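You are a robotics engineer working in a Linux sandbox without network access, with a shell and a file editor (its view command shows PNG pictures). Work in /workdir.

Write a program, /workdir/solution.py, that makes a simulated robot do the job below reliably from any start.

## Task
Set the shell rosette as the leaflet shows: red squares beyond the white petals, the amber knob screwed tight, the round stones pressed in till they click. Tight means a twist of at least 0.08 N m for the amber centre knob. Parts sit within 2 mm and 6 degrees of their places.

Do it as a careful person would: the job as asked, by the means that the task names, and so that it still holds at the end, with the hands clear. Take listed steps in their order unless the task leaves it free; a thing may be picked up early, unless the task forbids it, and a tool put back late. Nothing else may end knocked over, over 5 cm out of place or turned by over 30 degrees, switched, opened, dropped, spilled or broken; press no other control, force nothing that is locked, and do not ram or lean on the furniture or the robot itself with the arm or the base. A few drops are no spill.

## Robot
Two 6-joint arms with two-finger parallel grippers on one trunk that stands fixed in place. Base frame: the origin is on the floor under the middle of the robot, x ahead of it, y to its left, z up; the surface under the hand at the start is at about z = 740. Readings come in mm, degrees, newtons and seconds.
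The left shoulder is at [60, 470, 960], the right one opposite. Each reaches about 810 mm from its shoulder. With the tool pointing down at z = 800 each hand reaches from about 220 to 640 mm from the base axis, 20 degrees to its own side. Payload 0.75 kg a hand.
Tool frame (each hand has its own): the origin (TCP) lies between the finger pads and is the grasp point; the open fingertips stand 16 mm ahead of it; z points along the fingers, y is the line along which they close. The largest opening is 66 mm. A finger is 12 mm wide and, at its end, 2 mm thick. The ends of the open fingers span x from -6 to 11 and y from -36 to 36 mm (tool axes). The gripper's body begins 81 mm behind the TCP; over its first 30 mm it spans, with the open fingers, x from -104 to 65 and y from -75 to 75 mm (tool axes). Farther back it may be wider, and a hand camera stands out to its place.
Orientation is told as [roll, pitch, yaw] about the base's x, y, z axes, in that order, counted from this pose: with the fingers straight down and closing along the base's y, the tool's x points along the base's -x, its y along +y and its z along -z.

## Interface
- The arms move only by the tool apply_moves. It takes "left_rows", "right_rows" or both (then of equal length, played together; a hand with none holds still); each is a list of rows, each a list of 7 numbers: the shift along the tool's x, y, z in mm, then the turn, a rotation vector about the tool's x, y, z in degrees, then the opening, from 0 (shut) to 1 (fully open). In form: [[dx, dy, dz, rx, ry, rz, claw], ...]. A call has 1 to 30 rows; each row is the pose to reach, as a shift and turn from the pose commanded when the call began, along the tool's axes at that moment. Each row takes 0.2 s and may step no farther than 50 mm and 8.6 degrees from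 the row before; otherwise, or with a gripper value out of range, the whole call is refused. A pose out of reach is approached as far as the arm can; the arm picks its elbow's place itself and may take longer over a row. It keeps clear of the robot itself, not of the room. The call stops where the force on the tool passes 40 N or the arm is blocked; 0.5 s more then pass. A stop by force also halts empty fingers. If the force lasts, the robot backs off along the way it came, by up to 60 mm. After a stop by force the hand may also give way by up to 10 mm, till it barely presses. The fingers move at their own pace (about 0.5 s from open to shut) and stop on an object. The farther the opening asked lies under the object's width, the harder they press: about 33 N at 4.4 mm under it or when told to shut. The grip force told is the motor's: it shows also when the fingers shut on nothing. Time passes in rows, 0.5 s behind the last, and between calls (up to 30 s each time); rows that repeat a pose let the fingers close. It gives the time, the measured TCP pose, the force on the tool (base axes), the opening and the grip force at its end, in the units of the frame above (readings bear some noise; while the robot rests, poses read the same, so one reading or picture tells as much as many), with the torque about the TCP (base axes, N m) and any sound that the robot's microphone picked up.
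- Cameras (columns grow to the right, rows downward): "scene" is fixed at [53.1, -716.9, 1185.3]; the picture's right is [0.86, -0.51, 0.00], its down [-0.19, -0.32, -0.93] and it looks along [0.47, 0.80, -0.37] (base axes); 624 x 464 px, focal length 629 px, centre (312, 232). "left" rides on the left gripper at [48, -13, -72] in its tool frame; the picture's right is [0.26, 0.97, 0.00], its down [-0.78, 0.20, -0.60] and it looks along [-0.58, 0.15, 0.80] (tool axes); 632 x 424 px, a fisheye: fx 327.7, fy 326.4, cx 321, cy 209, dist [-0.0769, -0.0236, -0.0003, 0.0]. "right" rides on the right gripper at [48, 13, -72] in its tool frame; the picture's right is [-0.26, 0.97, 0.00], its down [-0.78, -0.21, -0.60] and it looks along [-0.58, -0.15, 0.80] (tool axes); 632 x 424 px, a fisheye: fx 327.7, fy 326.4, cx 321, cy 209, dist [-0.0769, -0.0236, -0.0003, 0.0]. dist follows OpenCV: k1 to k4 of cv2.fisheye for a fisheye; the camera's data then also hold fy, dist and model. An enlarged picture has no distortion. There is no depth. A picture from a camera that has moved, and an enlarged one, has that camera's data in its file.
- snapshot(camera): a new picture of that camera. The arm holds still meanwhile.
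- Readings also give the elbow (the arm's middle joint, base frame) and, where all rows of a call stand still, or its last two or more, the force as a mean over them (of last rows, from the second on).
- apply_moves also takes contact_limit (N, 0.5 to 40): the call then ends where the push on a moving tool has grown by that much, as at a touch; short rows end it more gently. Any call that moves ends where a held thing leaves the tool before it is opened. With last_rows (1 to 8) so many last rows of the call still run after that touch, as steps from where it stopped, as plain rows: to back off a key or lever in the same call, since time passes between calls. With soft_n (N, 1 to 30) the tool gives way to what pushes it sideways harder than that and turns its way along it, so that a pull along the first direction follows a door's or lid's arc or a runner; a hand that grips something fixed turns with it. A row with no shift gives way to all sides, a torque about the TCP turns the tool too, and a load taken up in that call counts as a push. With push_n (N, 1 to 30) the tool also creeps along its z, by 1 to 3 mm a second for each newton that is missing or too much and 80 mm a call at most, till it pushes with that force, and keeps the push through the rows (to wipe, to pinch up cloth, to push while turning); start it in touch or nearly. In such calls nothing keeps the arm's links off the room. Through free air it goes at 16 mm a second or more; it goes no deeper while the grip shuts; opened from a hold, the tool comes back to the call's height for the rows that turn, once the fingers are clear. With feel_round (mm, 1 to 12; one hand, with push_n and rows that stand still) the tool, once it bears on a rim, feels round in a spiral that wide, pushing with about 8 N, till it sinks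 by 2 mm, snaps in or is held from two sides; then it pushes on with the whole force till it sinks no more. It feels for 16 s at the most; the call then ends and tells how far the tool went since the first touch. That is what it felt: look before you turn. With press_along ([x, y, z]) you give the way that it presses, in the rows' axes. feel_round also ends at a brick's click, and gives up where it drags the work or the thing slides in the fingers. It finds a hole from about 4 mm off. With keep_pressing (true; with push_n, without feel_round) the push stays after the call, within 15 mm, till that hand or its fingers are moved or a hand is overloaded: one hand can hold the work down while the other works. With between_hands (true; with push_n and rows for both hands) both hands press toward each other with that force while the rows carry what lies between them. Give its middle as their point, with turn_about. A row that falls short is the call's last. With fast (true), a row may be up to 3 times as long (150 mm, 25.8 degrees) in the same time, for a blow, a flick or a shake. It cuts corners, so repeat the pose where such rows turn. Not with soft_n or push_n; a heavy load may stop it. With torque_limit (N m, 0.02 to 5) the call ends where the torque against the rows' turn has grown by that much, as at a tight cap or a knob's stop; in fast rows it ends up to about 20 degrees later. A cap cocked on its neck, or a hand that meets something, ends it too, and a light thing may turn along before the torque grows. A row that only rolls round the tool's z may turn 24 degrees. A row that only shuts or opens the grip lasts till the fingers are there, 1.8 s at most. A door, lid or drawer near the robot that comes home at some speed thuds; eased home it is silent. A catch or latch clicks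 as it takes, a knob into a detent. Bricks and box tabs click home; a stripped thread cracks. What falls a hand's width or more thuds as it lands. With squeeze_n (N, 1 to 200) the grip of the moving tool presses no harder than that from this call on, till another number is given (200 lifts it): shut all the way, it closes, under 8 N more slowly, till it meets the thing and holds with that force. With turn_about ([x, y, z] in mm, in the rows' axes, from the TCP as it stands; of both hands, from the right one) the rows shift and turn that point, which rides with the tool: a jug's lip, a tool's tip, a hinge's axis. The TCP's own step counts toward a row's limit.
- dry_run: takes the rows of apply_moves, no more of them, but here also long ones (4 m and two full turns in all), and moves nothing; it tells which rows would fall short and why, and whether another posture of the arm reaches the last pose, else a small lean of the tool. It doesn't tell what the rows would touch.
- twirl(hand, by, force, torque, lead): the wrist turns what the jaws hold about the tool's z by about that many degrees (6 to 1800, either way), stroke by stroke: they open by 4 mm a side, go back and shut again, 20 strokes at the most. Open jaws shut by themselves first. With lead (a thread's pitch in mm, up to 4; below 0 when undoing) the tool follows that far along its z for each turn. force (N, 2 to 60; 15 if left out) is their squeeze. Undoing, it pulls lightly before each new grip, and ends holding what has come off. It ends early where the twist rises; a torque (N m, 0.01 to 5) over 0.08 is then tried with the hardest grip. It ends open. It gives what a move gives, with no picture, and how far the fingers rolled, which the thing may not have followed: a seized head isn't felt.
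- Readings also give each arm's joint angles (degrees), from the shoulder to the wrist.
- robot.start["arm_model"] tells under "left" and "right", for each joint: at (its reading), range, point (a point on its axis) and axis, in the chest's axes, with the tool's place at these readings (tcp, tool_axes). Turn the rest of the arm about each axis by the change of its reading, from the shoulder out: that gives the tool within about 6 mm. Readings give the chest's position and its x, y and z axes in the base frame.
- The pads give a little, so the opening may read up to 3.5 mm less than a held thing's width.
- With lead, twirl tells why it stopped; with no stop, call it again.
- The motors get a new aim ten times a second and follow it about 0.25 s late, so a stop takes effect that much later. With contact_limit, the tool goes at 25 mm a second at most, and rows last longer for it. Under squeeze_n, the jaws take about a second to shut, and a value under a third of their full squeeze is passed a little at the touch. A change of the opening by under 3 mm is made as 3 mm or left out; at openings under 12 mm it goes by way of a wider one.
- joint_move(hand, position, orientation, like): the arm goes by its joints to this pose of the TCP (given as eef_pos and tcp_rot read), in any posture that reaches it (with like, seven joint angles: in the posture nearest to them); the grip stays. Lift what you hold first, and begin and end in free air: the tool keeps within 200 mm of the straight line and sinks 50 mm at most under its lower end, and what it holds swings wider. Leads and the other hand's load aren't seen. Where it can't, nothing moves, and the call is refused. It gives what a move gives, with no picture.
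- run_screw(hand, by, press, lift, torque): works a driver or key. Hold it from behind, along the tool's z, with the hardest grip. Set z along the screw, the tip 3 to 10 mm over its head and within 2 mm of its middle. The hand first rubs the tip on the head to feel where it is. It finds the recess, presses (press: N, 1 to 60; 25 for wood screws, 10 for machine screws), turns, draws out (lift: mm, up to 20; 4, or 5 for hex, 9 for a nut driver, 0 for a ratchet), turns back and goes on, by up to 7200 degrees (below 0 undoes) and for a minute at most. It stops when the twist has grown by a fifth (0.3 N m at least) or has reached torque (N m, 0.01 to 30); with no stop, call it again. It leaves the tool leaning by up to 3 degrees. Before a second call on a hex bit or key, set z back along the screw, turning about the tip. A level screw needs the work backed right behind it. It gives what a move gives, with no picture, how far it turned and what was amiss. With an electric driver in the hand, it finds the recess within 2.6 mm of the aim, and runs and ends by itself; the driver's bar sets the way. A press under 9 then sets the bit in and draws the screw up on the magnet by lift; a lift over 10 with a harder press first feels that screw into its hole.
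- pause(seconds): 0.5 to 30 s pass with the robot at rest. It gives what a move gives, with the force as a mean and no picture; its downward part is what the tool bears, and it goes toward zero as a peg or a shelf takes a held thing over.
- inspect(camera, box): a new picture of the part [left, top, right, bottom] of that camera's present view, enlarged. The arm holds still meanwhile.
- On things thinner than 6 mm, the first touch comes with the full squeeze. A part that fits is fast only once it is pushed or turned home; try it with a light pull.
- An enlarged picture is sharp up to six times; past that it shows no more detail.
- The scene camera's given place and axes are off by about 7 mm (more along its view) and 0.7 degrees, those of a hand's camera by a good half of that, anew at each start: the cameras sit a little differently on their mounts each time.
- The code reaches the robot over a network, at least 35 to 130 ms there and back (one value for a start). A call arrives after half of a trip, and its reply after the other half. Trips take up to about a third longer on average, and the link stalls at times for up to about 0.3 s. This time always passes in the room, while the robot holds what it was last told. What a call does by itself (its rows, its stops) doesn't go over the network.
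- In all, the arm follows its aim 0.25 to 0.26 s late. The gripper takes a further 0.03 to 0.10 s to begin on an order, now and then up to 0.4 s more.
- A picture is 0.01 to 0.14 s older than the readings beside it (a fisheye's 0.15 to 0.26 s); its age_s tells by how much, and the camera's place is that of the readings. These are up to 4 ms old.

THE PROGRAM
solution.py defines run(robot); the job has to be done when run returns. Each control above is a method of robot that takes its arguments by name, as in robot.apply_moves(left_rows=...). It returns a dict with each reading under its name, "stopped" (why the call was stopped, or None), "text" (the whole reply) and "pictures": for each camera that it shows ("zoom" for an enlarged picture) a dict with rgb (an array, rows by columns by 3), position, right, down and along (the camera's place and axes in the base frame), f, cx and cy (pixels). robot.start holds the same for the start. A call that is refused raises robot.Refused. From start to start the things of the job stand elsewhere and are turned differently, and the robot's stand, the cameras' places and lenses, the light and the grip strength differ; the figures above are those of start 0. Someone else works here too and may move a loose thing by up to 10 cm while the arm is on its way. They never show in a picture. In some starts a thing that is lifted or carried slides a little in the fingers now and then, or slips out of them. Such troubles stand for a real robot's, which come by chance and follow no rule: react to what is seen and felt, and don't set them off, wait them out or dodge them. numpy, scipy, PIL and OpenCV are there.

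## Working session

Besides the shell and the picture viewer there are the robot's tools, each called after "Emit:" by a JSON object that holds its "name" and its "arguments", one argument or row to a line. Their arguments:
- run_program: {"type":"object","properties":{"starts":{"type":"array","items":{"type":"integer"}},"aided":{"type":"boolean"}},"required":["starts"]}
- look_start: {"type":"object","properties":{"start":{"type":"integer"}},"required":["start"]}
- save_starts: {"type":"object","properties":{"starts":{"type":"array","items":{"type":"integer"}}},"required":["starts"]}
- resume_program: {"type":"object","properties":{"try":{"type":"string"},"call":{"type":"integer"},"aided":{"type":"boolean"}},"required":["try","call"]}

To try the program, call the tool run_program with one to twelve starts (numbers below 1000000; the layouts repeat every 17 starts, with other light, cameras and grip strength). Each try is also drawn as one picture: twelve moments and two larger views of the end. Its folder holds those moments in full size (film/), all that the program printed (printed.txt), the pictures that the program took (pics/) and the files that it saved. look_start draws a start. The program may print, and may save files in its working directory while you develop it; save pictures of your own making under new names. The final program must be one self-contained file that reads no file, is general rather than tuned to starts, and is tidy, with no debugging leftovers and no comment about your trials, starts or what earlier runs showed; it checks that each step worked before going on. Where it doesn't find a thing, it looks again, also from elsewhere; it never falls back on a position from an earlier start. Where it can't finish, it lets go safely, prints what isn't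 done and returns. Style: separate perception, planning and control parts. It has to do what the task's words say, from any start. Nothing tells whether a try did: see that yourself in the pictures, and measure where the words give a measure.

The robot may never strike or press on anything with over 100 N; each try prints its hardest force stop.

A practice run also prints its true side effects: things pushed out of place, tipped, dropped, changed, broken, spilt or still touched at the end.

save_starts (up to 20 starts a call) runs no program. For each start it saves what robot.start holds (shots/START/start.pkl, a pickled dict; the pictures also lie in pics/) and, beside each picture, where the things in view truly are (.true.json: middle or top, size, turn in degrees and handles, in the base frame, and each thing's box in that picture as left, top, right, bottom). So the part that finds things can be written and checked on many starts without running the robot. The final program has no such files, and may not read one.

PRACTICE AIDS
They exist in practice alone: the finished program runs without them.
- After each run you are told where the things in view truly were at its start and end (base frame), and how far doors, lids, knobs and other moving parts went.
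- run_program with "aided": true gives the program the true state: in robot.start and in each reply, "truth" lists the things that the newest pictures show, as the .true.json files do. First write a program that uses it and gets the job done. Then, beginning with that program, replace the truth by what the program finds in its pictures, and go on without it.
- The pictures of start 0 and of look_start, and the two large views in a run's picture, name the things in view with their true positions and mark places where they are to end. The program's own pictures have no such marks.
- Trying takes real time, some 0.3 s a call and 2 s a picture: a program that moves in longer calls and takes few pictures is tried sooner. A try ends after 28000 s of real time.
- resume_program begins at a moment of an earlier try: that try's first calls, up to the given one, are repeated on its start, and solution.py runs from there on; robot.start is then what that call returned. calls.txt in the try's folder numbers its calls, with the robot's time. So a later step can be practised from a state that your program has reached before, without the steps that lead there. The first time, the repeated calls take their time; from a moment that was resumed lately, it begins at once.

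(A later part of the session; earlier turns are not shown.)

```bash
cd /workdir; cat src/e_planning.py
```

```text
from d_parts import *
# ======================================================================================
# Planning: the bench, free room, routes and viewpoints
# ======================================================================================


class Part:
    """A part on the bench: roughly placed at first, with a full pose once it is measured."""

    def __init__(self, colour, place):
        self.colour, self.shape = colour, SHAPES[colour]
        self.place, self.pose, self.seat = np.array(place), None, None
        self.held, self.fast = False, False
        self.tries, self.doubts, self.presses = 0, 0, 0

    def lies_at(self, pose):
        self.pose, self.place = pose, put(pose, self.shape.middle)


class Bench:
    """All that is known about the things on the table."""

    STAND_FRONT, STAND_TOP = 165.0, 845.0

    def __init__(self):
        self.plaque = frame(place=[520, 30, RIM_Z])
        self.mat, self.mat_half = frame(place=[480, 30, MAT_Z]), np.array([200.0, 400.0])
        self.leaflet, self.leaflet_half = frame(place=[630, 30, TABLE_Z]), 500.0
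        self.charted, self.home = False, None
        self.parts, self.phantoms, self.lost = [], [], {}

    def lose(self, part):
        """Strikes a part off the list, and notes where to begin looking for it."""
        self.parts.remove(part)
        self.lost[part.colour] = part.place

    def move_plaque(self, pose):
        self.plaque = pose
        for part in self.parts:
            if part.seat is not None:
                part.lies_at(pose @ part.seat)

    def loose(self, *colours):
        """The known parts that aren't set yet, of the given colours or of any."""
        return [part for part in self.parts if part.seat is None and part.colour in (colours or SHAPES)]

    def free_seats(self, colour):
        taken = [part.seat[:3, 3] for part in self.parts if part.seat is not None]
        return [seat for seat in seats(colour) if all(norm(seat[:3, 3] - place) > 5 for place in taken)]

    def levels(self, place):
        """The heights that a part near this place may rest on."""
        edge, brim = self.off_mat(place), self.off_plaque(place)
        return [MAT_Z] * int(edge < 20 and brim > -15) + [TABLE_Z] * int(edge > -20) + [RIM_Z - RIM_HEIGHT] * int(brim < 10)

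    def floor(self, place):
        """The height up to which the settings' rims may hide a part near this place."""
        return (RIM_Z + 1.5) * (self.off_plaque(place) < -15)

    def off_mat(self, points):
        return (np.abs(put(inv(self.mat), points)[..., :2]) - self.mat_half).max(-1)

    def off_plaque(self, points):
        return norm(points[..., :2] - self.plaque[:2, 3]) - PLAQUE_RADIUS

    def off_leaflet(self, points):
        local, slope = put(inv(self.leaflet), points), np.radians(LEAFLET_SLOPE)
        front = local[..., 2] * np.cos(slope) - local[..., 0] * np.sin(slope)
        return np.maximum(front, np.maximum(np.abs(local[..., 1]) - self.leaflet_half, local[..., 2] - LEAFLET_HEIGHT))

    def off_ground(self, points):
        """Distance of points from the table, the mat and the plaque."""
        z = points[..., 2]
        return np.minimum(z - TABLE_Z, np.minimum(np.maximum(z - MAT_Z, self.off_mat(points)),
                                                  np.maximum(z - RIM_Z, self.off_plaque(points))))

    def off_furniture(self, points):
        stand = np.maximum(points[..., 0] - self.STAND_FRONT, points[..., 2] - self.STAND_TOP)
        return np.minimum(stand, self.off_leaflet(points))

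    def off_parts(self, points, but=None):
        """Distance of points from the parts; those well above them all count as far."""
        distance = np.full(points.shape[:-1], 999.0)
        low = points[..., 2] < RIM_Z + 70
        near, least = points[low], distance[low]
        for part in self.parts:
            if part is not but and not part.held:
                rough = norm(near - part.place) - part.shape.radius
                close = rough < 10
                if part.pose is not None and close.any():
                    rough[close] = part.shape.distance(put(inv(part.pose), near[close]))
                least = np.minimum(least, rough)
        distance[low] = least
        return distance

    def room(self, tools, points, but=None, margins=0):
        """For each tool pose, how far the given points of the hand stay from everything."""
        placed = points @ np.swapaxes(tools[..., :3, :3], -1, -2) + tools[..., None, :3, 3]
        around = np.minimum(self.off_ground(placed), self.off_furniture(placed) - 8)
        return (np.minimum(around, self.off_parts(placed, but)) - margins).min(-1)


def tool_axes(yaw, tilt=0, lean=0):
    return about(2, yaw) @ DOWN @ about(1, tilt) @ about(0, lean)


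def strain(arm, joints):
    """What a posture costs: it is endless out of reach, and grows near the limits."""
    slack = arm.kinematics.slack(joints)
    cost = 2 * np.exp(-slack / 4) + (joints[..., 3] / 70) ** 2 + (joints[..., 5] / 200) ** 2
    return np.where(slack > 0, cost + 2 * np.exp((12 - joints[..., 4]) / 8), np.inf)


def route(bench, arm, goal, points, margin):
    """Joint places from where the arm is to the goal, raised wherever the hand needs more room."""
    start = arm.joints()
    count = int(np.clip(np.abs((goal - start) * [3, 3, 2, 1, 1, 0.6]).max() / 5, 2, 40)) + 1
    level = arm.pose_at(np.linspace(start, goal, count))
    room = bench.room(level, points)
    lifts = np.zeros(count)
    need = min(margin, max(room[0], room[-1]) + 0.5 * np.ptp(level[:, :3, 3], axis=0).max())
    for _ in range(30):
        tight = room < need - 0.5
        if not tight.any():
            break
        lifts[tight] += 6
        room[tight] = bench.room(shifted(level[tight], lifts[tight, None] * EZ), points)
    lifts = ndimage.maximum_filter1d(lifts, 3)
    path = arm.joints_for(shifted(level, lifts[:, None] * EZ))
    return list(path[int(lifts[0] == 0):]) + [goal] * int(lifts[-1] > 0)


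def viewpoints(bench, arm, target, distances, margin, least_steep):
    """Postures that put a target above the fingertips in the picture: joints, sight lines, costs."""
    yaw, tilt, lean, distance = grid(np.arange(-180, 180, 20), np.arange(-45, 31, 15), [-25, 0, 25], distances)
    axes, sight = tool_axes(yaw, tilt, lean), arm.eye[:3, :3] @ about(0, 16)[:, 2]
    tools = frame(axes, target - (axes @ (arm.eye[:3, 3] + distance[:, None] * sight)[..., None])[..., 0])
    joints, lines = arm.joints_for(tools), axes @ sight
    costs = strain(arm, joints)
    good = (costs < 3) & (-lines[:, 2] > least_steep)
    good[good] = bench.room(tools[good], hand_points(FULL_GAP)) > margin
    travel = norm((joints - arm.joints()) * [1, 1, 1, 1, 1, 0.7])
    return joints[good], lines[good], (0.3 * costs + travel / 150)[good]


# ======================================================================================
# Planning: grasps, and chains of them that bring a part to a seat
# ======================================================================================


SPARE, KNOB_ASIDE, MAT_HOLD, STATION_REACH = 10.0, 1.0, 90.0, 578.0


class Grasps:
    """The ways to hold one kind of part: tool poses in its frame, widths and costs.

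    Seating grasps come from above and keep the fingertips over the rims. The others go all round
    the part; they serve to carry it about and to turn it over. For a part that lies askew, given
    its pose, there are rough grasps instead.
    """

    def __init__(self, shape, askew=None):
        if askew is None:
            rows = [(0, pitch, True) for pitch in ([0] if shape is KNOB else range(-30, 31, 10))]
            rows += itertools.product([0, 77, 103] if shape is PETAL else [0], range(-180, 180, 10), [False])
            table = [self.grasp(shape, *row, flip) for row in rows for flip in (0, 180)]
        else:
            rows = itertools.product(range(0, 360, 15), range(-30, 31, 15), (4, 1, -2))
            table = [self.rough_grasp(shape, askew, *row) for row in rows]
        self.tools, self.widths, self.costs, self.seating = (np.array(values) for values in zip(*table))

    @staticmethod
    def rough_grasp(shape, pose, yaw, tilt, depth):
        """A grasp with level fingers across a part that lies askew."""
        axes = pose[:3, :3].T @ tool_axes(yaw, tilt)
        extent = (shape.corners - shape.middle) @ axes[:, 1]
        spot = shape.middle + axes[:, 1] * (extent.max() + extent.min()) / 2 - depth * pose[2, :3]
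        cost = np.ptp(extent) / 3 + (tilt / 30) ** 2 - depth / 4
        return frame(axes, spot - axes @ TIP), np.ceil(np.ptp(extent)), cost, False

    @staticmethod
    def grasp(shape, turn, pitch, seating, flip):
        axes = about(2, turn) @ about(1, pitch) @ about(2, flip) @ DOWN
        extent = shape.corners @ axes[:, 1]
        touches = np.array([shape.corners[np.abs(extent - end) < 0.01].mean(0) for end in (extent.min(), extent.max())])
        anchor, spot = TIP.copy(), np.r_[touches.mean(0)[:2], shape.waist]
        if not seating:
            spot += axes[:, 2] * (0.28 * shape.waist + np.ptp(touches @ axes[:, 2]) / 2)
        elif shape is KNOB:
            anchor[0], spot[2] = KNOB_ASIDE, RIM_HEIGHT + 3
        else:
            aside = np.clip(-7 * axes[2, 0], -2.5, 2.5) * (shape is not SQUARE)
            anchor[0] += aside
            spot[2] = RIM_HEIGHT + 0.8 + (5 - abs(aside)) * abs(axes[2, 0])
        cost = (pitch / 28) ** 2 if seating else 0.3 + (turn > 0)
        return frame(axes, spot - axes @ anchor), round(np.ptp(extent), 1), cost, seating


GRASPS = {shape: Grasps(shape) for shape in (PETAL, ROUND, SQUARE, KNOB)}


def grasp_costs(bench, arm, part, tools, widths, least_room=0.8, most_lean=5):
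    """What it costs to have the opened fingers round a part at these tool poses; endless if it can't be."""
    lean = np.degrees(np.arcsin(np.abs(tools[..., 2, 1])))
    costs, widths = np.full(lean.shape, np.inf), np.broadcast_to(widths, lean.shape)
    good = (lean < most_lean) & (tools[..., 2, 2] < -0.67)
    costs[good] = strain(arm, arm.joints_for(tools[good])) + (lean[good] / 14) ** 2
    for width in np.unique(widths):
        good = (costs < 6) & (widths == width)
        points = hand_points(width + SPARE)
        room = bench.room(tools[good], points, part, 0.05 * (TIP[2] - points[:, 2]))
        costs[good] += np.where(room > least_room, 0.7 * np.exp(np.minimum(least_room - room, 0) / 1.5), np.inf)
    return np.where(costs < 6, costs, np.inf)


def centring(shape, grasp):
    """How far a part is off the middle between the fingers, which push it there as they close."""
    extent = put(inv(grasp), shape.corners)[:, 1]
    return (extent.max() + extent.min()) / 2


def knob_grip(bench, arm, roll):
    """The upright tool's pose for turning the knob on its stud, with the wrist at a given angle."""
    spot = bench.plaque[:3, 3] + (11 - RIM_HEIGHT) * EZ
    joints = arm.joints_for(frame(DOWN, spot + TIP[2] * EZ))
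    axes = arm.pose_at(np.r_[joints[:5], roll])[:3, :3]
    return frame(axes, spot - axes @ [KNOB_ASIDE, 0, TIP[2]])


def free_spots(bench, part, swept, count=22):
    """Well spread places on the mat where a part could be put down, off the plaque's coming way."""
    x, y = grid(*(np.arange(28 - half, half - 27, 12) for half in bench.mat_half))
    spots = put(bench.mat, np.c_[x, y, 0 * x])
    room = np.minimum(bench.off_parts(spots + 8 * EZ, part), swept_distance(bench, swept, spots) - 8)
    room = np.minimum(room - part.shape.radius, bench.off_furniture(spots) - 70)
    chosen = []
    while len(chosen) < count and room.max() > 8:
        chosen.append(spots[np.argmax(np.where(room > 8, np.minimum(room, 40) - spots[:, 0] / 25, -np.inf))])
        room[norm(spots - chosen[-1]) < 40] = 0
    return np.array(chosen).reshape(-1, 3)


def swept_distance(bench, shift, points):
    """Distance of points from all that the plaque passes over when it is shifted."""
    away = (points - bench.plaque[:3, 3])[..., :2]
    share = np.clip((away * shift[..., :2]).sum(-1) / (norm(shift) ** 2 + 1e-9), 0, 1)
    return norm(away - share[..., None] * shift[..., :2]) - PLAQUE_RADIUS


def eased(shape, rest, grasp):
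    """The tool's pose for putting a part down in one of its ways of resting, and what that costs.

    Where the hand would have to lie too low, the part is let go a little tipped and falls the rest.
    """
    tool = rest @ grasp
    tilt = np.degrees(np.arctan2(tool[2, 0], -tool[2, 2]))
    tipping = np.clip(tilt, -41, 34) - tilt
    if abs(tipping) > (22 if rest[2, 2] > 0.9 else 16):
        return tool, np.inf
    return shape.resting(rot(tipping * tool[:3, 1]) @ rest[:3, :3]) @ grasp, abs(tipping) / 25


class Move:
    """One pick and place: the arm, the tool's pose in the part's frame, and where the part goes."""

    def __init__(self, arm, part, grasp, width):
        self.arm, self.part, self.grasp, self.width = arm, part, grasp, width
        self.seat = self.drop = None


def plan_move(bench, arms, part, free_seats, swept=np.zeros(3), roughly=False):
    """The first move of the cheapest chain that brings a part to one of some seats, or None.

    The part may be put down on the mat on its way: to turn it over, or to pass it to the other
    hand. Without seats, it is only taken to a free spot.
    """
    shape = part.shape
    grasps = Grasps(shape, part.pose) if roughly else GRASPS[shape]
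    twins = shape.twins[:1] if roughly else shape.twins

    def costs(tools, spare=0, **limits):
        return np.array([grasp_costs(bench, arm, part, tools, grasps.widths + spare, **limits) for arm in arms])

    picks = costs((part.pose @ twins)[:, None] @ grasps.tools, most_lean=22) + grasps.costs
    if not np.isfinite(picks).any():
        return None
    ends = (np.reshape(free_seats, (-1, 1, 4, 4)) @ twins).reshape(-1, 4, 4)
    seatings = costs((bench.plaque @ ends)[:, None] @ grasps.tools, -4, least_room=-2) + np.where(grasps.seating, 0, np.inf)
    finish = held = seatings.min(1, initial=np.inf)
    if (picks.min(1) + finish).min() > 4.5:
        spots = free_spots(bench, part, swept)
        rests = shape.resting(part.pose[:3, :3])[None] if roughly else shape.rests
        yaws = np.arange(0, 360, 30)
        places = frame(about(2, yaws), spots[:, None, None])[..., None, :, :]
        easings = [[eased(shape, rest, grasp) for grasp in grasps.tools] for rest in rests]
        drop_tools, tippings = (np.array([[entry[k] for entry in row] for row in easings])[:, None] for k in (0, 1))
        drop_tools = places @ drop_tools
        drops = costs(drop_tools) + tippings + norm(spots - part.place)[:, None, None, None] / 400
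        if len(ends):
            repicks = np.where(tippings > 0, np.inf, drops) + grasps.costs + 3
            for _ in range(4):
                lying = (repicks + held[:, None, None, None]).min((0, -1))
                for shift in range(0, len(yaws), max(1, len(yaws) // shape.folds)):
                    lying[:, :2] = np.minimum(lying[:, :2], np.roll(lying[:, :2], shift, -1))
                totals = drops + lying[..., None]
                held = np.minimum(finish, totals.min((1, 2, 3), initial=np.inf))
        else:
            totals, held = drops, drops.min((1, 2, 3), initial=np.inf)
    chains = picks + held[:, None]
    hand, twin, way = np.unravel_index(chains.argmin(), chains.shape)
    if not np.isfinite(chains.min()):
        return None
    move = Move(arms[hand], part, twins[twin] @ grasps.tools[way], grasps.widths[way])
    if finish[hand, way] <= held[hand, way]:
        move.seat = ends[seatings[hand, :, way].argmin()] @ inv(twins[twin])
    else:
        options = totals[hand, ..., way]
        move.drop = drop_tools[..., way, :, :][np.unravel_index(options.argmin(), options.shape)]
    return move


def plan_station(bench, arms, parts):
    """The shift of the plaque that brings it into one arm's easy reach for the given parts."""
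    x, y = grid(np.arange(-200, 101, 8), np.arange(-280, 281, 8))
    shifts = np.c_[x, y, 0 * x]
    places, length = bench.plaque[:3, 3] + shifts, norm(shifts)
    costs = np.where(length > 0, 1.2 + length / 120, 0)
    for part in bench.parts:
        if part.seat is None:
            costs += 1.3 * (swept_distance(bench, shifts, part.place) < part.shape.radius + 4) * (length > 0)
    costs[(bench.off_mat(places) > -MAT_HOLD) & (length > 0)] = np.inf
    costs[(bench.off_leaflet(places) < PLAQUE_RADIUS + 25) & (length > 0)] = np.inf
    options = []
    for arm in arms:
        passed = sum(norm((part.place - arm.kinematics.shoulder)[:2]) > 650 for part in parts)
        reach = norm((places - arm.kinematics.shoulder)[:, :2]) + 10 * (length > 0)
        options.append(costs + 1.3 * passed + np.maximum(reach - STATION_REACH, 0))
    return shifts[np.min(options, 0).argmin()]


def plan_drag(bench, arms, shift, knob):
    """The arm and the tool's pose for dragging the plaque by its knob, or else by its stud; or None."""
    heights, width = ([10, 13, 15], 28) if knob else ([2.5], 6)
    yaw, tilt, height = grid(np.arange(0, 360, 7.5), np.arange(-40, 41, 5), heights)
    axes = tool_axes(yaw, tilt)
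    anchors = TIP + np.clip(-7 * axes[:, 2, :1], -2.5, 2.5) * EX
    tools = frame(axes, bench.plaque[:3, 3] + (height[:, None] - RIM_HEIGHT) * EZ - (axes @ anchors[..., None])[..., 0])
    costs, start = np.array([(tilt / 30) ** 2 + height / 10] * len(arms)), bench.plaque
    for share in (0, 0.5, 1):
        bench.move_plaque(shifted(start, share * shift))
        costs += [grasp_costs(bench, arm, knob, shifted(tools, share * shift), width - 3 * bool(knob),
                              0.5 if knob else -4.2) / 2 for arm in arms]
    bench.move_plaque(start)
    hand, best = np.unravel_index(costs.argmin(), costs.shape)
    return Move(arms[hand], knob, inv(start) @ tools[best], width) if np.isfinite(costs.min()) else None


def plan_press(bench, arms, part):
    """The arm and the tool's pose for pressing on a set part's top with the shut fingertips, or None."""
    yaw, tilt = grid(np.arange(0, 360, 15), np.arange(-35, 36, 2.5))
    axes = tool_axes(yaw, tilt)
    anchors = TIP + np.clip(-12 * axes[:, 2, :1], -4, 4) * EX
    tools = frame(axes, put(part.pose, part.shape.height * EZ) - (axes @ anchors[..., None])[..., 0])
    blocked = np.where(bench.room(tools, hand_points(0), part) > 2, 0, np.inf)
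    costs = []
    for arm in arms:
        joints = arm.joints_for(tools)
        costs.append(strain(arm, joints) + (tilt / 14) ** 2 + norm(joints - arm.joints()) / 150 + blocked)
    hand, best = np.unravel_index(np.argmin(costs), np.shape(costs))
    return Move(arms[hand], part, inv(part.pose) @ tools[best], 0) if np.isfinite(np.min(costs)) else None


def plan_drop(bench, move):
    """The tool's pose for putting a held part down on a free spot, as level as it is now; or None."""
    arm, part = move.arm, move.part
    spots = free_spots(bench, part, np.zeros(3))
    lying = part.shape.resting((arm.pose() @ inv(move.grasp))[:3, :3])
    tools = frame(about(2, np.arange(0, 360, 15)), spots[:, None]) @ lying @ move.grasp
    costs = grasp_costs(bench, arm, part, tools, move.width, -3, 30) + norm(tools[..., :3, 3] - arm.pose()[:3, 3]) / 200
    return tools[np.unravel_index(costs.argmin(), costs.shape)] if np.isfinite(costs).any() else None
```

```bash
cd /workdir; cat dev/harness.py dev/full.py dev/ed.py dev/t7.py dev/pic.py; cat src/c_plaque.py
```

```text
"""dev harness: tracing, checkpoints, perception cases and resuming"""
import sys,builtins,os,copy,glob; sys.path[:0]=['/workdir/src','/workdir/dev']
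from rec import *
import c_plaque,d_parts,e_planning,f_control,g_scout,h_hands,i_job
MODS=[c_plaque,d_parts,e_planning,f_control,g_scout,h_hands,i_job]; M=vars(i_job)
np.set_printoptions(precision=1,suppress=True,linewidth=170)
CUR={'setbacks':0,'most':99,'limit':1e9,'t0':time.time(),'live':True}
class Enough(BaseException): pass
def folder(run): return glob.glob(f'/workdir/runs/{run}*')[0]
def fmt(x):
    if isinstance(x,(float,np.floating)): return f'{x:.2f}'
    if isinstance(x,(list,np.ndarray)):
        try: return '['+' '.join(f'{v:.1f}' for v in np.ravel(x))+']'
        except Exception: return str(x)
    return str(x)
def truth_near(p):
    r=CUR['robot']; T=[t for t in (r.log.get(r.n,(0,0,{}))[2].get('truth') or []) if 'plaque' not in t['name']]
    d=lambda t:np.linalg.norm(np.array(t['centre'])[:2]-p[:2]); t=min(T,key=d,default=None)
    return '' if t is None or d(t)>15 else f"TRUE z {t['centre'][2]:.0f} tilt {t['tilt']}"
def trace(*a):
    if a[0] in('seat','touch','press','lowered','pushed'): a=a[:-1]+(truth_near(a[-1][:3,3]) if CUR.get('robot') else '',)
    r=CUR.get('robot'); line=f"{r.n if r else 0:4d} "+' '.join(fmt(x) for x in a)
    if CUR['live']:
        with open('trace.txt','a') as f: f.write(line+'\n')
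    elif not CUR.get('quiet'): print(line)
    CUR['setbacks']+=a[0]=='SETBACK'
builtins.trace=trace
def wrap(robot,base=0):
    r=Rec(robot,base); CUR['robot']=r; return r
_init=c_plaque.View.__init__
def init(s,picture,arm): s.n=CUR['robot'].n; _init(s,picture,arm)
c_plaque.View.__init__=init
class _P(pickle.Pickler):
    def persistent_id(s,o):
        n=type(o).__name__
        if n=='View': return ('view',pickle.dumps({k:v for k,v in vars(o).items() if k not in('rgb','fingers','arm')}))
        return ('shape',o.name) if n=='Shape' else ('link',) if n=='Link' else None
def unpickler(f,where,link=None):
    class U(pickle.Unpickler):
        def persistent_load(s,i):
            if i[0]=='view':
                v=M['View'].__new__(M['View']); vars(v).update(pickle.loads(i[1])); v.rgb=cv2.imread(f'{where}/v/{v.n}.png')[...,::-1].astype(np.float32)
                v.fingers=v.mask(M['put'](M['inv'](v.pose)@v.tool,(p+M['EY']*v.gap/2)*[1,side,1]) for side in(-1,1) for p in M['FINGER_PIECES']); return v
            return link if i[0]=='link' else next(v for v in M['SHAPES'].values() if v.name==i[1])
        def find_class(s,m,name): return M[name] if name in M and m[1]=='_' else super().find_class(m,name)
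    return U(f)
def spy(name):
    f=M[name]
    def g(*a,**k):
        if CUR.get('cases',True) and CUR.get('robot') is not None:
            d=CUR.get('dir','.')+'/cases'; os.makedirs(d,exist_ok=True); n=CUR['robot'].n
            _P(open(f'{d}/{name}_{n}_{len(glob.glob(f"{d}/{name}_{n}_*"))}.pkl','wb')).dump((a,k))
        return f(*a,**k)
    for m in MODS:
        if name in vars(m): setattr(m,name,g)
for name in ('refit_part','locate_part','trace_plaque','sits_well','knob_height','spot_parts'): spy(name)
def case(run,name,n,i=0): d=folder(run); return unpickler(open(f'{d}/cases/{name}_{n}_{i}.pkl','rb'),d).load()
def cases(run,name):
    return sorted(tuple(int(x) for x in f[:-4].split('_')[-2:]) for f in glob.glob(f'{folder(run)}/cases/{name}_[0-9]*'))
def checkpoint(scout,**more):
    if not CUR['live']: return
    r=CUR['robot']; link=scout.arms[0].link
    for a in scout.arms: a.last_read=(None,None)
    os.makedirs('ck',exist_ok=True)
    if not os.path.exists('ck/start.pkl'): pickle.dump(r.start,open('ck/start.pkl','wb'))
    lens=[a.lens for a in scout.arms]
    for a in scout.arms: a.lens=None
    _P(open(f'ck/{r.n}.pkl','wb')).dump(dict(n=r.n,scout=scout,state={k:v for k,v in link.state.items() if k!='pictures'},more=more))
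    for a,l in zip(scout.arms,lens): a.lens=l
    if CUR['setbacks']>CUR['most'] or time.time()-CUR['t0']>CUR['limit']: raise Enough()
builtins.checkpoint=checkpoint
def revive(r,run,n):
    job=M['Job'].__new__(M['Job']); link=M['Link'](r); d=folder(run)
    c=unpickler(open(f'{d}/ck/{n}.pkl','rb'),d,link).load(); start=pickle.load(open(f'{d}/ck/start.pkl','rb'))
    for a in c['scout'].arms: a.lens=start['pictures'][a.name]
    link.state=r.start if 'left_eef_pos' in r.start else c['state']; r.start=start
    S=c['scout']; job.scout,job.arms,job.bench,job.hands,job.done=S,S.arms,S.bench,M['Hands'](S),False
    return job
def restore(robot,run,n):
    r=wrap(robot,n); return r,revive(r,run,n)
def offline(): CUR.update(live=False,cases=False); np.set_printoptions(precision=2)
def replay(run,n,record=False):
    CUR.update(live=False,cases=record,dir=folder(run)); r=CUR['robot']=Replay(folder(run),n); return revive(r,run,n)
def bgr(v): return np.ascontiguousarray(v.rgb[...,::-1].astype(np.uint8))
def draw(im,v,P,col=(0,255,0)):
    h=cv2.convexHull(v.project(P).astype(np.float32))[:,0]; cv2.polylines(im,[(h*16).astype(np.int32)],True,col,1,cv2.LINE_AA,4); return im
def go(robot,most=99,limit=1e9,resume=None):
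    CUR.update(most=most,limit=limit,t0=time.time(),setbacks=0)
    if resume: r,job=restore(robot,*resume)
    else: r=wrap(robot); job=M['Job'](r)
    try:
        try:
            if not resume: job.scout.survey()
            job.work()
        except (M['Setback'],M['GiveUp']) as e: print('Stopping',e)
        job.finish()
    except Enough: print('enough')
    finally: r.save(); print('real',round(time.time()-CUR['t0']))
import sys; sys.path[:0]=['/workdir/src','/workdir/dev']
from harness import *
def run(robot): go(robot,most=8,limit=2400)
def sub(f,a,b):
    f='/workdir/src/'+[x for x in __import__('os').listdir('/workdir/src') if x.startswith(f+'_') and x.endswith('.py')][0]
    s=open(f).read(); assert s.count(a)==1,(f,s.count(a),a); open(f,'w').write(s.replace(a,b))
def between(f,a,z,b):
    f='/workdir/src/'+[x for x in __import__('os').listdir('/workdir/src') if x.startswith(f+'_') and x.endswith('.py')][0]
    s=open(f).read(); assert s.count(a)==1,(f,s.count(a),a); i=s.index(a); j=s.index(z,i) if z else len(s); open(f,'w').write(s[:i]+b+s[j:])
from harness import *
globals().update({k:v for k,v in M.items() if not k.startswith('__')})
def benchmap(bench,spots=(),size=1.1):
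    im=np.full((int(650*size),int(1100*size),3),90,np.uint8); P=lambda p:(int((550-p[1])*size),int((800-p[0])*size))
    c=put(bench.mat,np.c_[np.array([[1,1],[1,-1],[-1,-1],[-1,1]])*bench.mat_half,np.zeros(4)]); cv2.fillConvexPoly(im,np.array([P(p) for p in c]),(130,170,190))
    cv2.circle(im,P(bench.plaque[:3,3]),int(105*size),(40,60,100),-1)
    cv2.line(im,*[P(put(bench.leaflet,[0,s*bench.leaflet_half,0])) for s in(1,-1)],(255,255,255),3)
    for s in(1,-1):
        for r in (600,680): cv2.circle(im,P([60,470*s]),int(r*size),(0,0,0),1)
    col=dict(white=(255,255,255),pink=(180,150,255),red=(0,0,220),blue=(220,50,0),teal=(160,180,0),amber=(0,150,255))
    for p in bench.parts: cv2.circle(im,P(p.place),int(p.shape.radius*0.8*size),col[p.colour],-1)
    for p in spots: cv2.drawMarker(im,P(p),(0,0,0),cv2.MARKER_CROSS,8)
    return im
if __name__=='__main__':
    job=replay(sys.argv[1],int(sys.argv[2])); b=job.bench; part=b.loose(sys.argv[3])[0]
    cv2.imwrite('tmp/a.png',benchmap(b,free_spots(b,part,np.zeros(3))))
    job.scout.measure(part); print(plan_move(b,job.arms,part,b.free_seats(part.colour)))
import sys,glob; sys.path.insert(0,'/workdir/dev')
from mont import mont
# usage: pic.py run n1,n2,.. cols scale
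d=glob.glob(f'/workdir/runs/{sys.argv[1]}*')[0]
mont([f'{d}/v/{n}.png' for n in sys.argv[2].split(',')],int(sys.argv[3]),'/workdir/tmp/a.png',float(sys.argv[4]))
from b_models import *
# ======================================================================================
# Perception: pictures, the plaque, and the calibration of the arms against it
# ======================================================================================


def sample(image, pixels):
    """The image's values at an array of pixel places."""
    places = pixels.reshape(-1, pixels.shape[-2], 2).astype(np.float32)
    values = cv2.remap(image, places, None, cv2.INTER_LINEAR, borderMode=cv2.BORDER_REPLICATE)
    return values.reshape(pixels.shape[:-1] + image.shape[2:])


def tint(rgb, mat):
    """Red and blue against green, and brightness, all as logarithms relative to the mat's colour."""
    level = np.log((rgb + 10) / (mat + 10))
    return level[..., 0] - level[..., 1], level[..., 2] - level[..., 1], level[..., 1]


def camera_pose(picture):
    """The pose that the robot's readings give a picture's camera."""
    left, _, right = np.linalg.svd(np.array([picture[key] for key in ("right", "down", "along")]).T)
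    return frame(left @ right, picture["position"])


class View:
    """An undistorted picture from a hand camera, with the arm's readings at that moment."""

    def __init__(self, picture, arm):
        self.rgb = picture["rgb"].astype(np.float32)
        self.focal, self.centre = picture["f"], np.array([picture["cx"], picture["cy"]])
        self.size = np.array(self.rgb.shape[1::-1])
        self.arm, self.gap = arm, arm.gap()
        self.read = arm.kinematics.joints(camera_pose(picture) @ inv(arm.mount))
        self.refresh()

    def refresh(self):
        """Takes over what is now known of the arm: its errors, and the mat's colour in its camera."""
        arm = self.arm
        self.tool = arm.pose_at(self.read + arm.errors[:6])
        self.pose = self.tool @ arm.eye
        self.fingers = self.mask(put(inv(arm.eye), (piece + EY * self.gap / 2) * [1, side, 1])
                                 for side in (-1, 1) for piece in FINGER_PIECES)
        self.mat = arm.mat
        if self.mat is not None:
            colours = self.rgb[::8, ::8].reshape(-1, 3)
            red, blue, light = tint(colours, self.mat)
            plain = (np.hypot(red, blue) < 0.06) & (np.abs(light) < 0.5)
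            if plain.mean() > 0.1:
                self.mat = np.median(colours[plain], 0)

    def mask(self, bodies):
        """What convex bodies, given by their corners in the camera's frame, cover of the picture."""
        mask = np.zeros(self.rgb.shape[:2], np.uint8)
        for corners in bodies:
            cv2.fillConvexPoly(mask, cv2.convexHull(np.clip(self.pixels(corners), -2e4, 2e4).astype(np.int32)), 255)
        return mask

    def behind_fingers(self, pixels):
        return sample(self.fingers, pixels) > 0

    def pixels(self, local):
        """Pixel places of points given in the camera's frame."""
        return self.centre + self.focal * local[..., :2] / np.maximum(local[..., 2:], 1e-3)

    def project(self, points):
        return self.pixels(put(inv(self.pose), points))

    def rays(self, pixels):
        local = np.concatenate([(pixels - self.centre) / self.focal, np.ones_like(pixels[..., :1])], -1)
        return unit(local @ self.pose[:3, :3].T)

    def on_level(self, pixels, height):
        """Where the pixels' rays meet a level plane."""
        rays = self.rays(pixels)
        return self.pose[:3, 3] + rays * (height - self.pose[2, 3]) / np.minimum(rays[..., 2:], -1e-3)

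    def shows(self, pixels, margin=2):
        return ((pixels > margin) & (pixels < self.size - 1 - margin)).all(-1)

    def colours_at(self, points):
        """The colours of base frame points; not a number where they aren't well seen."""
        local = put(inv(self.pose), points)
        pixels = self.pixels(local)
        seen = self.shows(pixels) & ~self.behind_fingers(pixels) & (local[..., 2] > 30)
        seen &= self.pose[2, 3] - points[..., 2] > 0.45 * norm(local)
        return np.where(seen[..., None], sample(self.rgb, pixels), np.nan)


def goldness(view):
    gold = np.clip(view.rgb[..., 1] - 0.5 * view.rgb[..., 2], 0, None) + 20
    return cv2.GaussianBlur(gold, (0, 0), 0.7)


def search_plaque(view, guess, reach, turns, scales):
    """Rough pose of the plaque in the camera's frame, by matching the rims' pattern near a guess."""
    span = np.arange(-110 - reach, 110 + reach, 0.5)
    x, y = np.meshgrid(span, span)
    pixels = view.pixels(put(guess, np.stack([x, y, 0 * x], -1)))
    disc = cv2.getStructuringElement(cv2.MORPH_ELLIPSE, (15, 15))
    ridges = cv2.morphologyEx(sample(np.log(goldness(view)), pixels), cv2.MORPH_TOPHAT, disc)
    ridges = (np.clip(ridges, 0, 0.6) * view.shows(pixels) * ~view.behind_fingers(pixels)).astype(np.float32)
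    ridges = cv2.resize(ridges, None, fx=0.5, fy=0.5, interpolation=cv2.INTER_AREA)
    ridges = cv2.GaussianBlur(ridges, (0, 0), 1.3) - cv2.GaussianBlur(ridges, (0, 0), 6)
    middle, best = RIM - 0.8 * RIM_NORMALS, (-np.inf, None)
    for turn, scale in itertools.product(turns, scales):
        pattern = scale * middle @ about(2, turn).T
        stencil = np.zeros((220, 220), np.float32)
        stencil[tuple(np.round(pattern[:, 1::-1] + 110).astype(int).T)] = 1
        _, score, _, place = cv2.minMaxLoc(cv2.matchTemplate(ridges, stencil, cv2.TM_CCORR))
        if score > best[0]:
            best = score, pattern + np.r_[np.array(place) - reach + 0.25, 0], turn, np.array(place) - reach
    local = put(guess, best[1])
    seen = view.shows(view.pixels(local)) & (local[:, 2] > 20)
    if seen.sum() < 30:
        return None
    camera, rays = inv(guess @ frame(about(2, best[2]), np.r_[best[3], 0])), unit(local[seen])

    def misses(change):
        points = put(inv(nudged(camera, change)), middle[seen])
        return np.r_[np.cross(points, rays).ravel(), 2 * change[3:5]]

    return inv(nudged(camera, optimize.least_squares(misses, np.zeros(6)).x))


def edge_peaks(slopes, steps):
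    """Place and height of the highest value in each row, and whether it lies inside the row."""
    rows, peak = np.arange(len(slopes)), slopes[:, 1:-1].argmax(1) + 1
    before, top, after = (slopes[rows, peak + k] for k in (-1, 0, 1))
    fine = np.clip(0.5 * (before - after) / np.minimum(before - 2 * top + after, -1e-6), -1, 1)
    return steps[peak] + fine * (steps[1] - steps[0]), top, (peak > 1) & (peak < len(steps) - 2)


def trace_plaque(view, guess, covers=(), ranges=(4, 3, 2.2, 1.6, 1.2, 1.0)):
    """Exact pose of the plaque in the camera's frame from the rims' edges, or None.

    Covers are the corners, in the camera's frame, of bodies that may hide some of the rims.
    """
    gold, camera, hidden = goldness(view), inv(guess), view.fingers | view.mask(covers)
    for reach in ranges:
        steps = np.linspace(-reach, reach, 41)
        pitch = steps[1] - steps[0]
        local = put(inv(camera), RIM[:, None] + RIM_NORMALS[:, None] * steps[:, None])
        pixels = view.pixels(local)
        seen = view.shows(pixels).all(1) & (local[:, 0, 2] > 20) & ~sample(hidden, pixels[:, 10:31]).any(1)
        values = sample(gold, pixels)
        slopes = -ndimage.gaussian_filter1d(values, max(1, 0.25 / pitch), axis=1, order=1) / pitch
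        place, height, inside = edge_peaks(slopes, steps)
        found = seen & inside & (height > 0.2 * values.mean(1))
        if found.sum() < 25:
            return None
        points, normals = RIM[found], RIM_NORMALS[found]
        rays = put(inv(camera), points + normals * place[found, None])

        def misses(change):
            moved = nudged(camera, change)
            turned = rays @ moved[:3, :3].T
            hits = moved[:3, 3] - turned * (moved[2, 3] / turned[:, 2:])
            return np.r_[((hits - points) * normals).sum(1), 0.01 * change]

        fit = optimize.least_squares(misses, np.zeros(6), loss="cauchy", f_scale=reach / 6, max_nfev=12)
        camera = nudged(camera, fit.x)
    agreeing = (np.abs(fit.fun[:-6]) < max(0.3, 0.6 * camera[2, 3] / view.focal)).sum()
    return inv(camera) if agreeing > max(60, 0.45 * seen.sum()) else None


def flat_pose(pose, height):
    """The pose laid level at a height."""
    return frame(about(2, heading(pose[:3, 0])), np.r_[pose[:2, 3], height])


def calibrate(arms, sightings):
    """Fits each arm's joint errors, camera mount and stand; gives the median misfit.

    A sighting is an arm, its joint readings and the plaque's pose as its camera saw it. The plaque
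    lies level, and sightings close in time agree about it unless it was moved between them. Edges
    of the fingertips, where an arm has seen them, tie its camera to its tool.
    """
    spread = np.r_[1.5, 0.5, 0.5, 4, 1.5, 3, 4, 4, 6, 0.5, 0.5, 0.5, 1, 1, 2]
    owners = np.array([arms.index(sighting[0]) for sighting in sightings])
    readings, seen = (np.array([sighting[k] for sighting in sightings]) for k in (1, 2))

    def misses(values):
        plaques, rows = np.zeros_like(seen), [0.3 * values / np.tile(spread, len(arms))]
        for k, (arm, errors) in enumerate(zip(arms, values.reshape(len(arms), -1))):
            eye, own = nudged(arm.mount, errors[6:12]), owners == k
            tools = shifted(arm.kinematics.pose(readings[own] + errors[:6]), errors[12:])
            plaques[own] = tools @ eye @ seen[own]
            points, normals = arm.finger_edges
            rows.append(0.6 * (put(inv(eye), points) * normals).sum(1))
        rows += [plaques[:, 2, 3] - RIM_Z, 150 * plaques[:, :2, 2]]
        for lag in (1, 2, 3):
            rows.append((plaques[lag:] - plaques[:-lag])[:, :2, ::3] * [80, 0.5])
        return np.concatenate([row.ravel() for row in rows])

    values = np.concatenate([arm.errors for arm in arms])
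    for softness in (6, 2, 0.6):
        values = optimize.least_squares(misses, values, loss="cauchy", f_scale=softness, max_nfev=15).x
    for arm, errors in zip(arms, values.reshape(len(arms), -1)):
        arm.errors = errors
    return np.median(np.abs(misses(values)[len(values):]))
```

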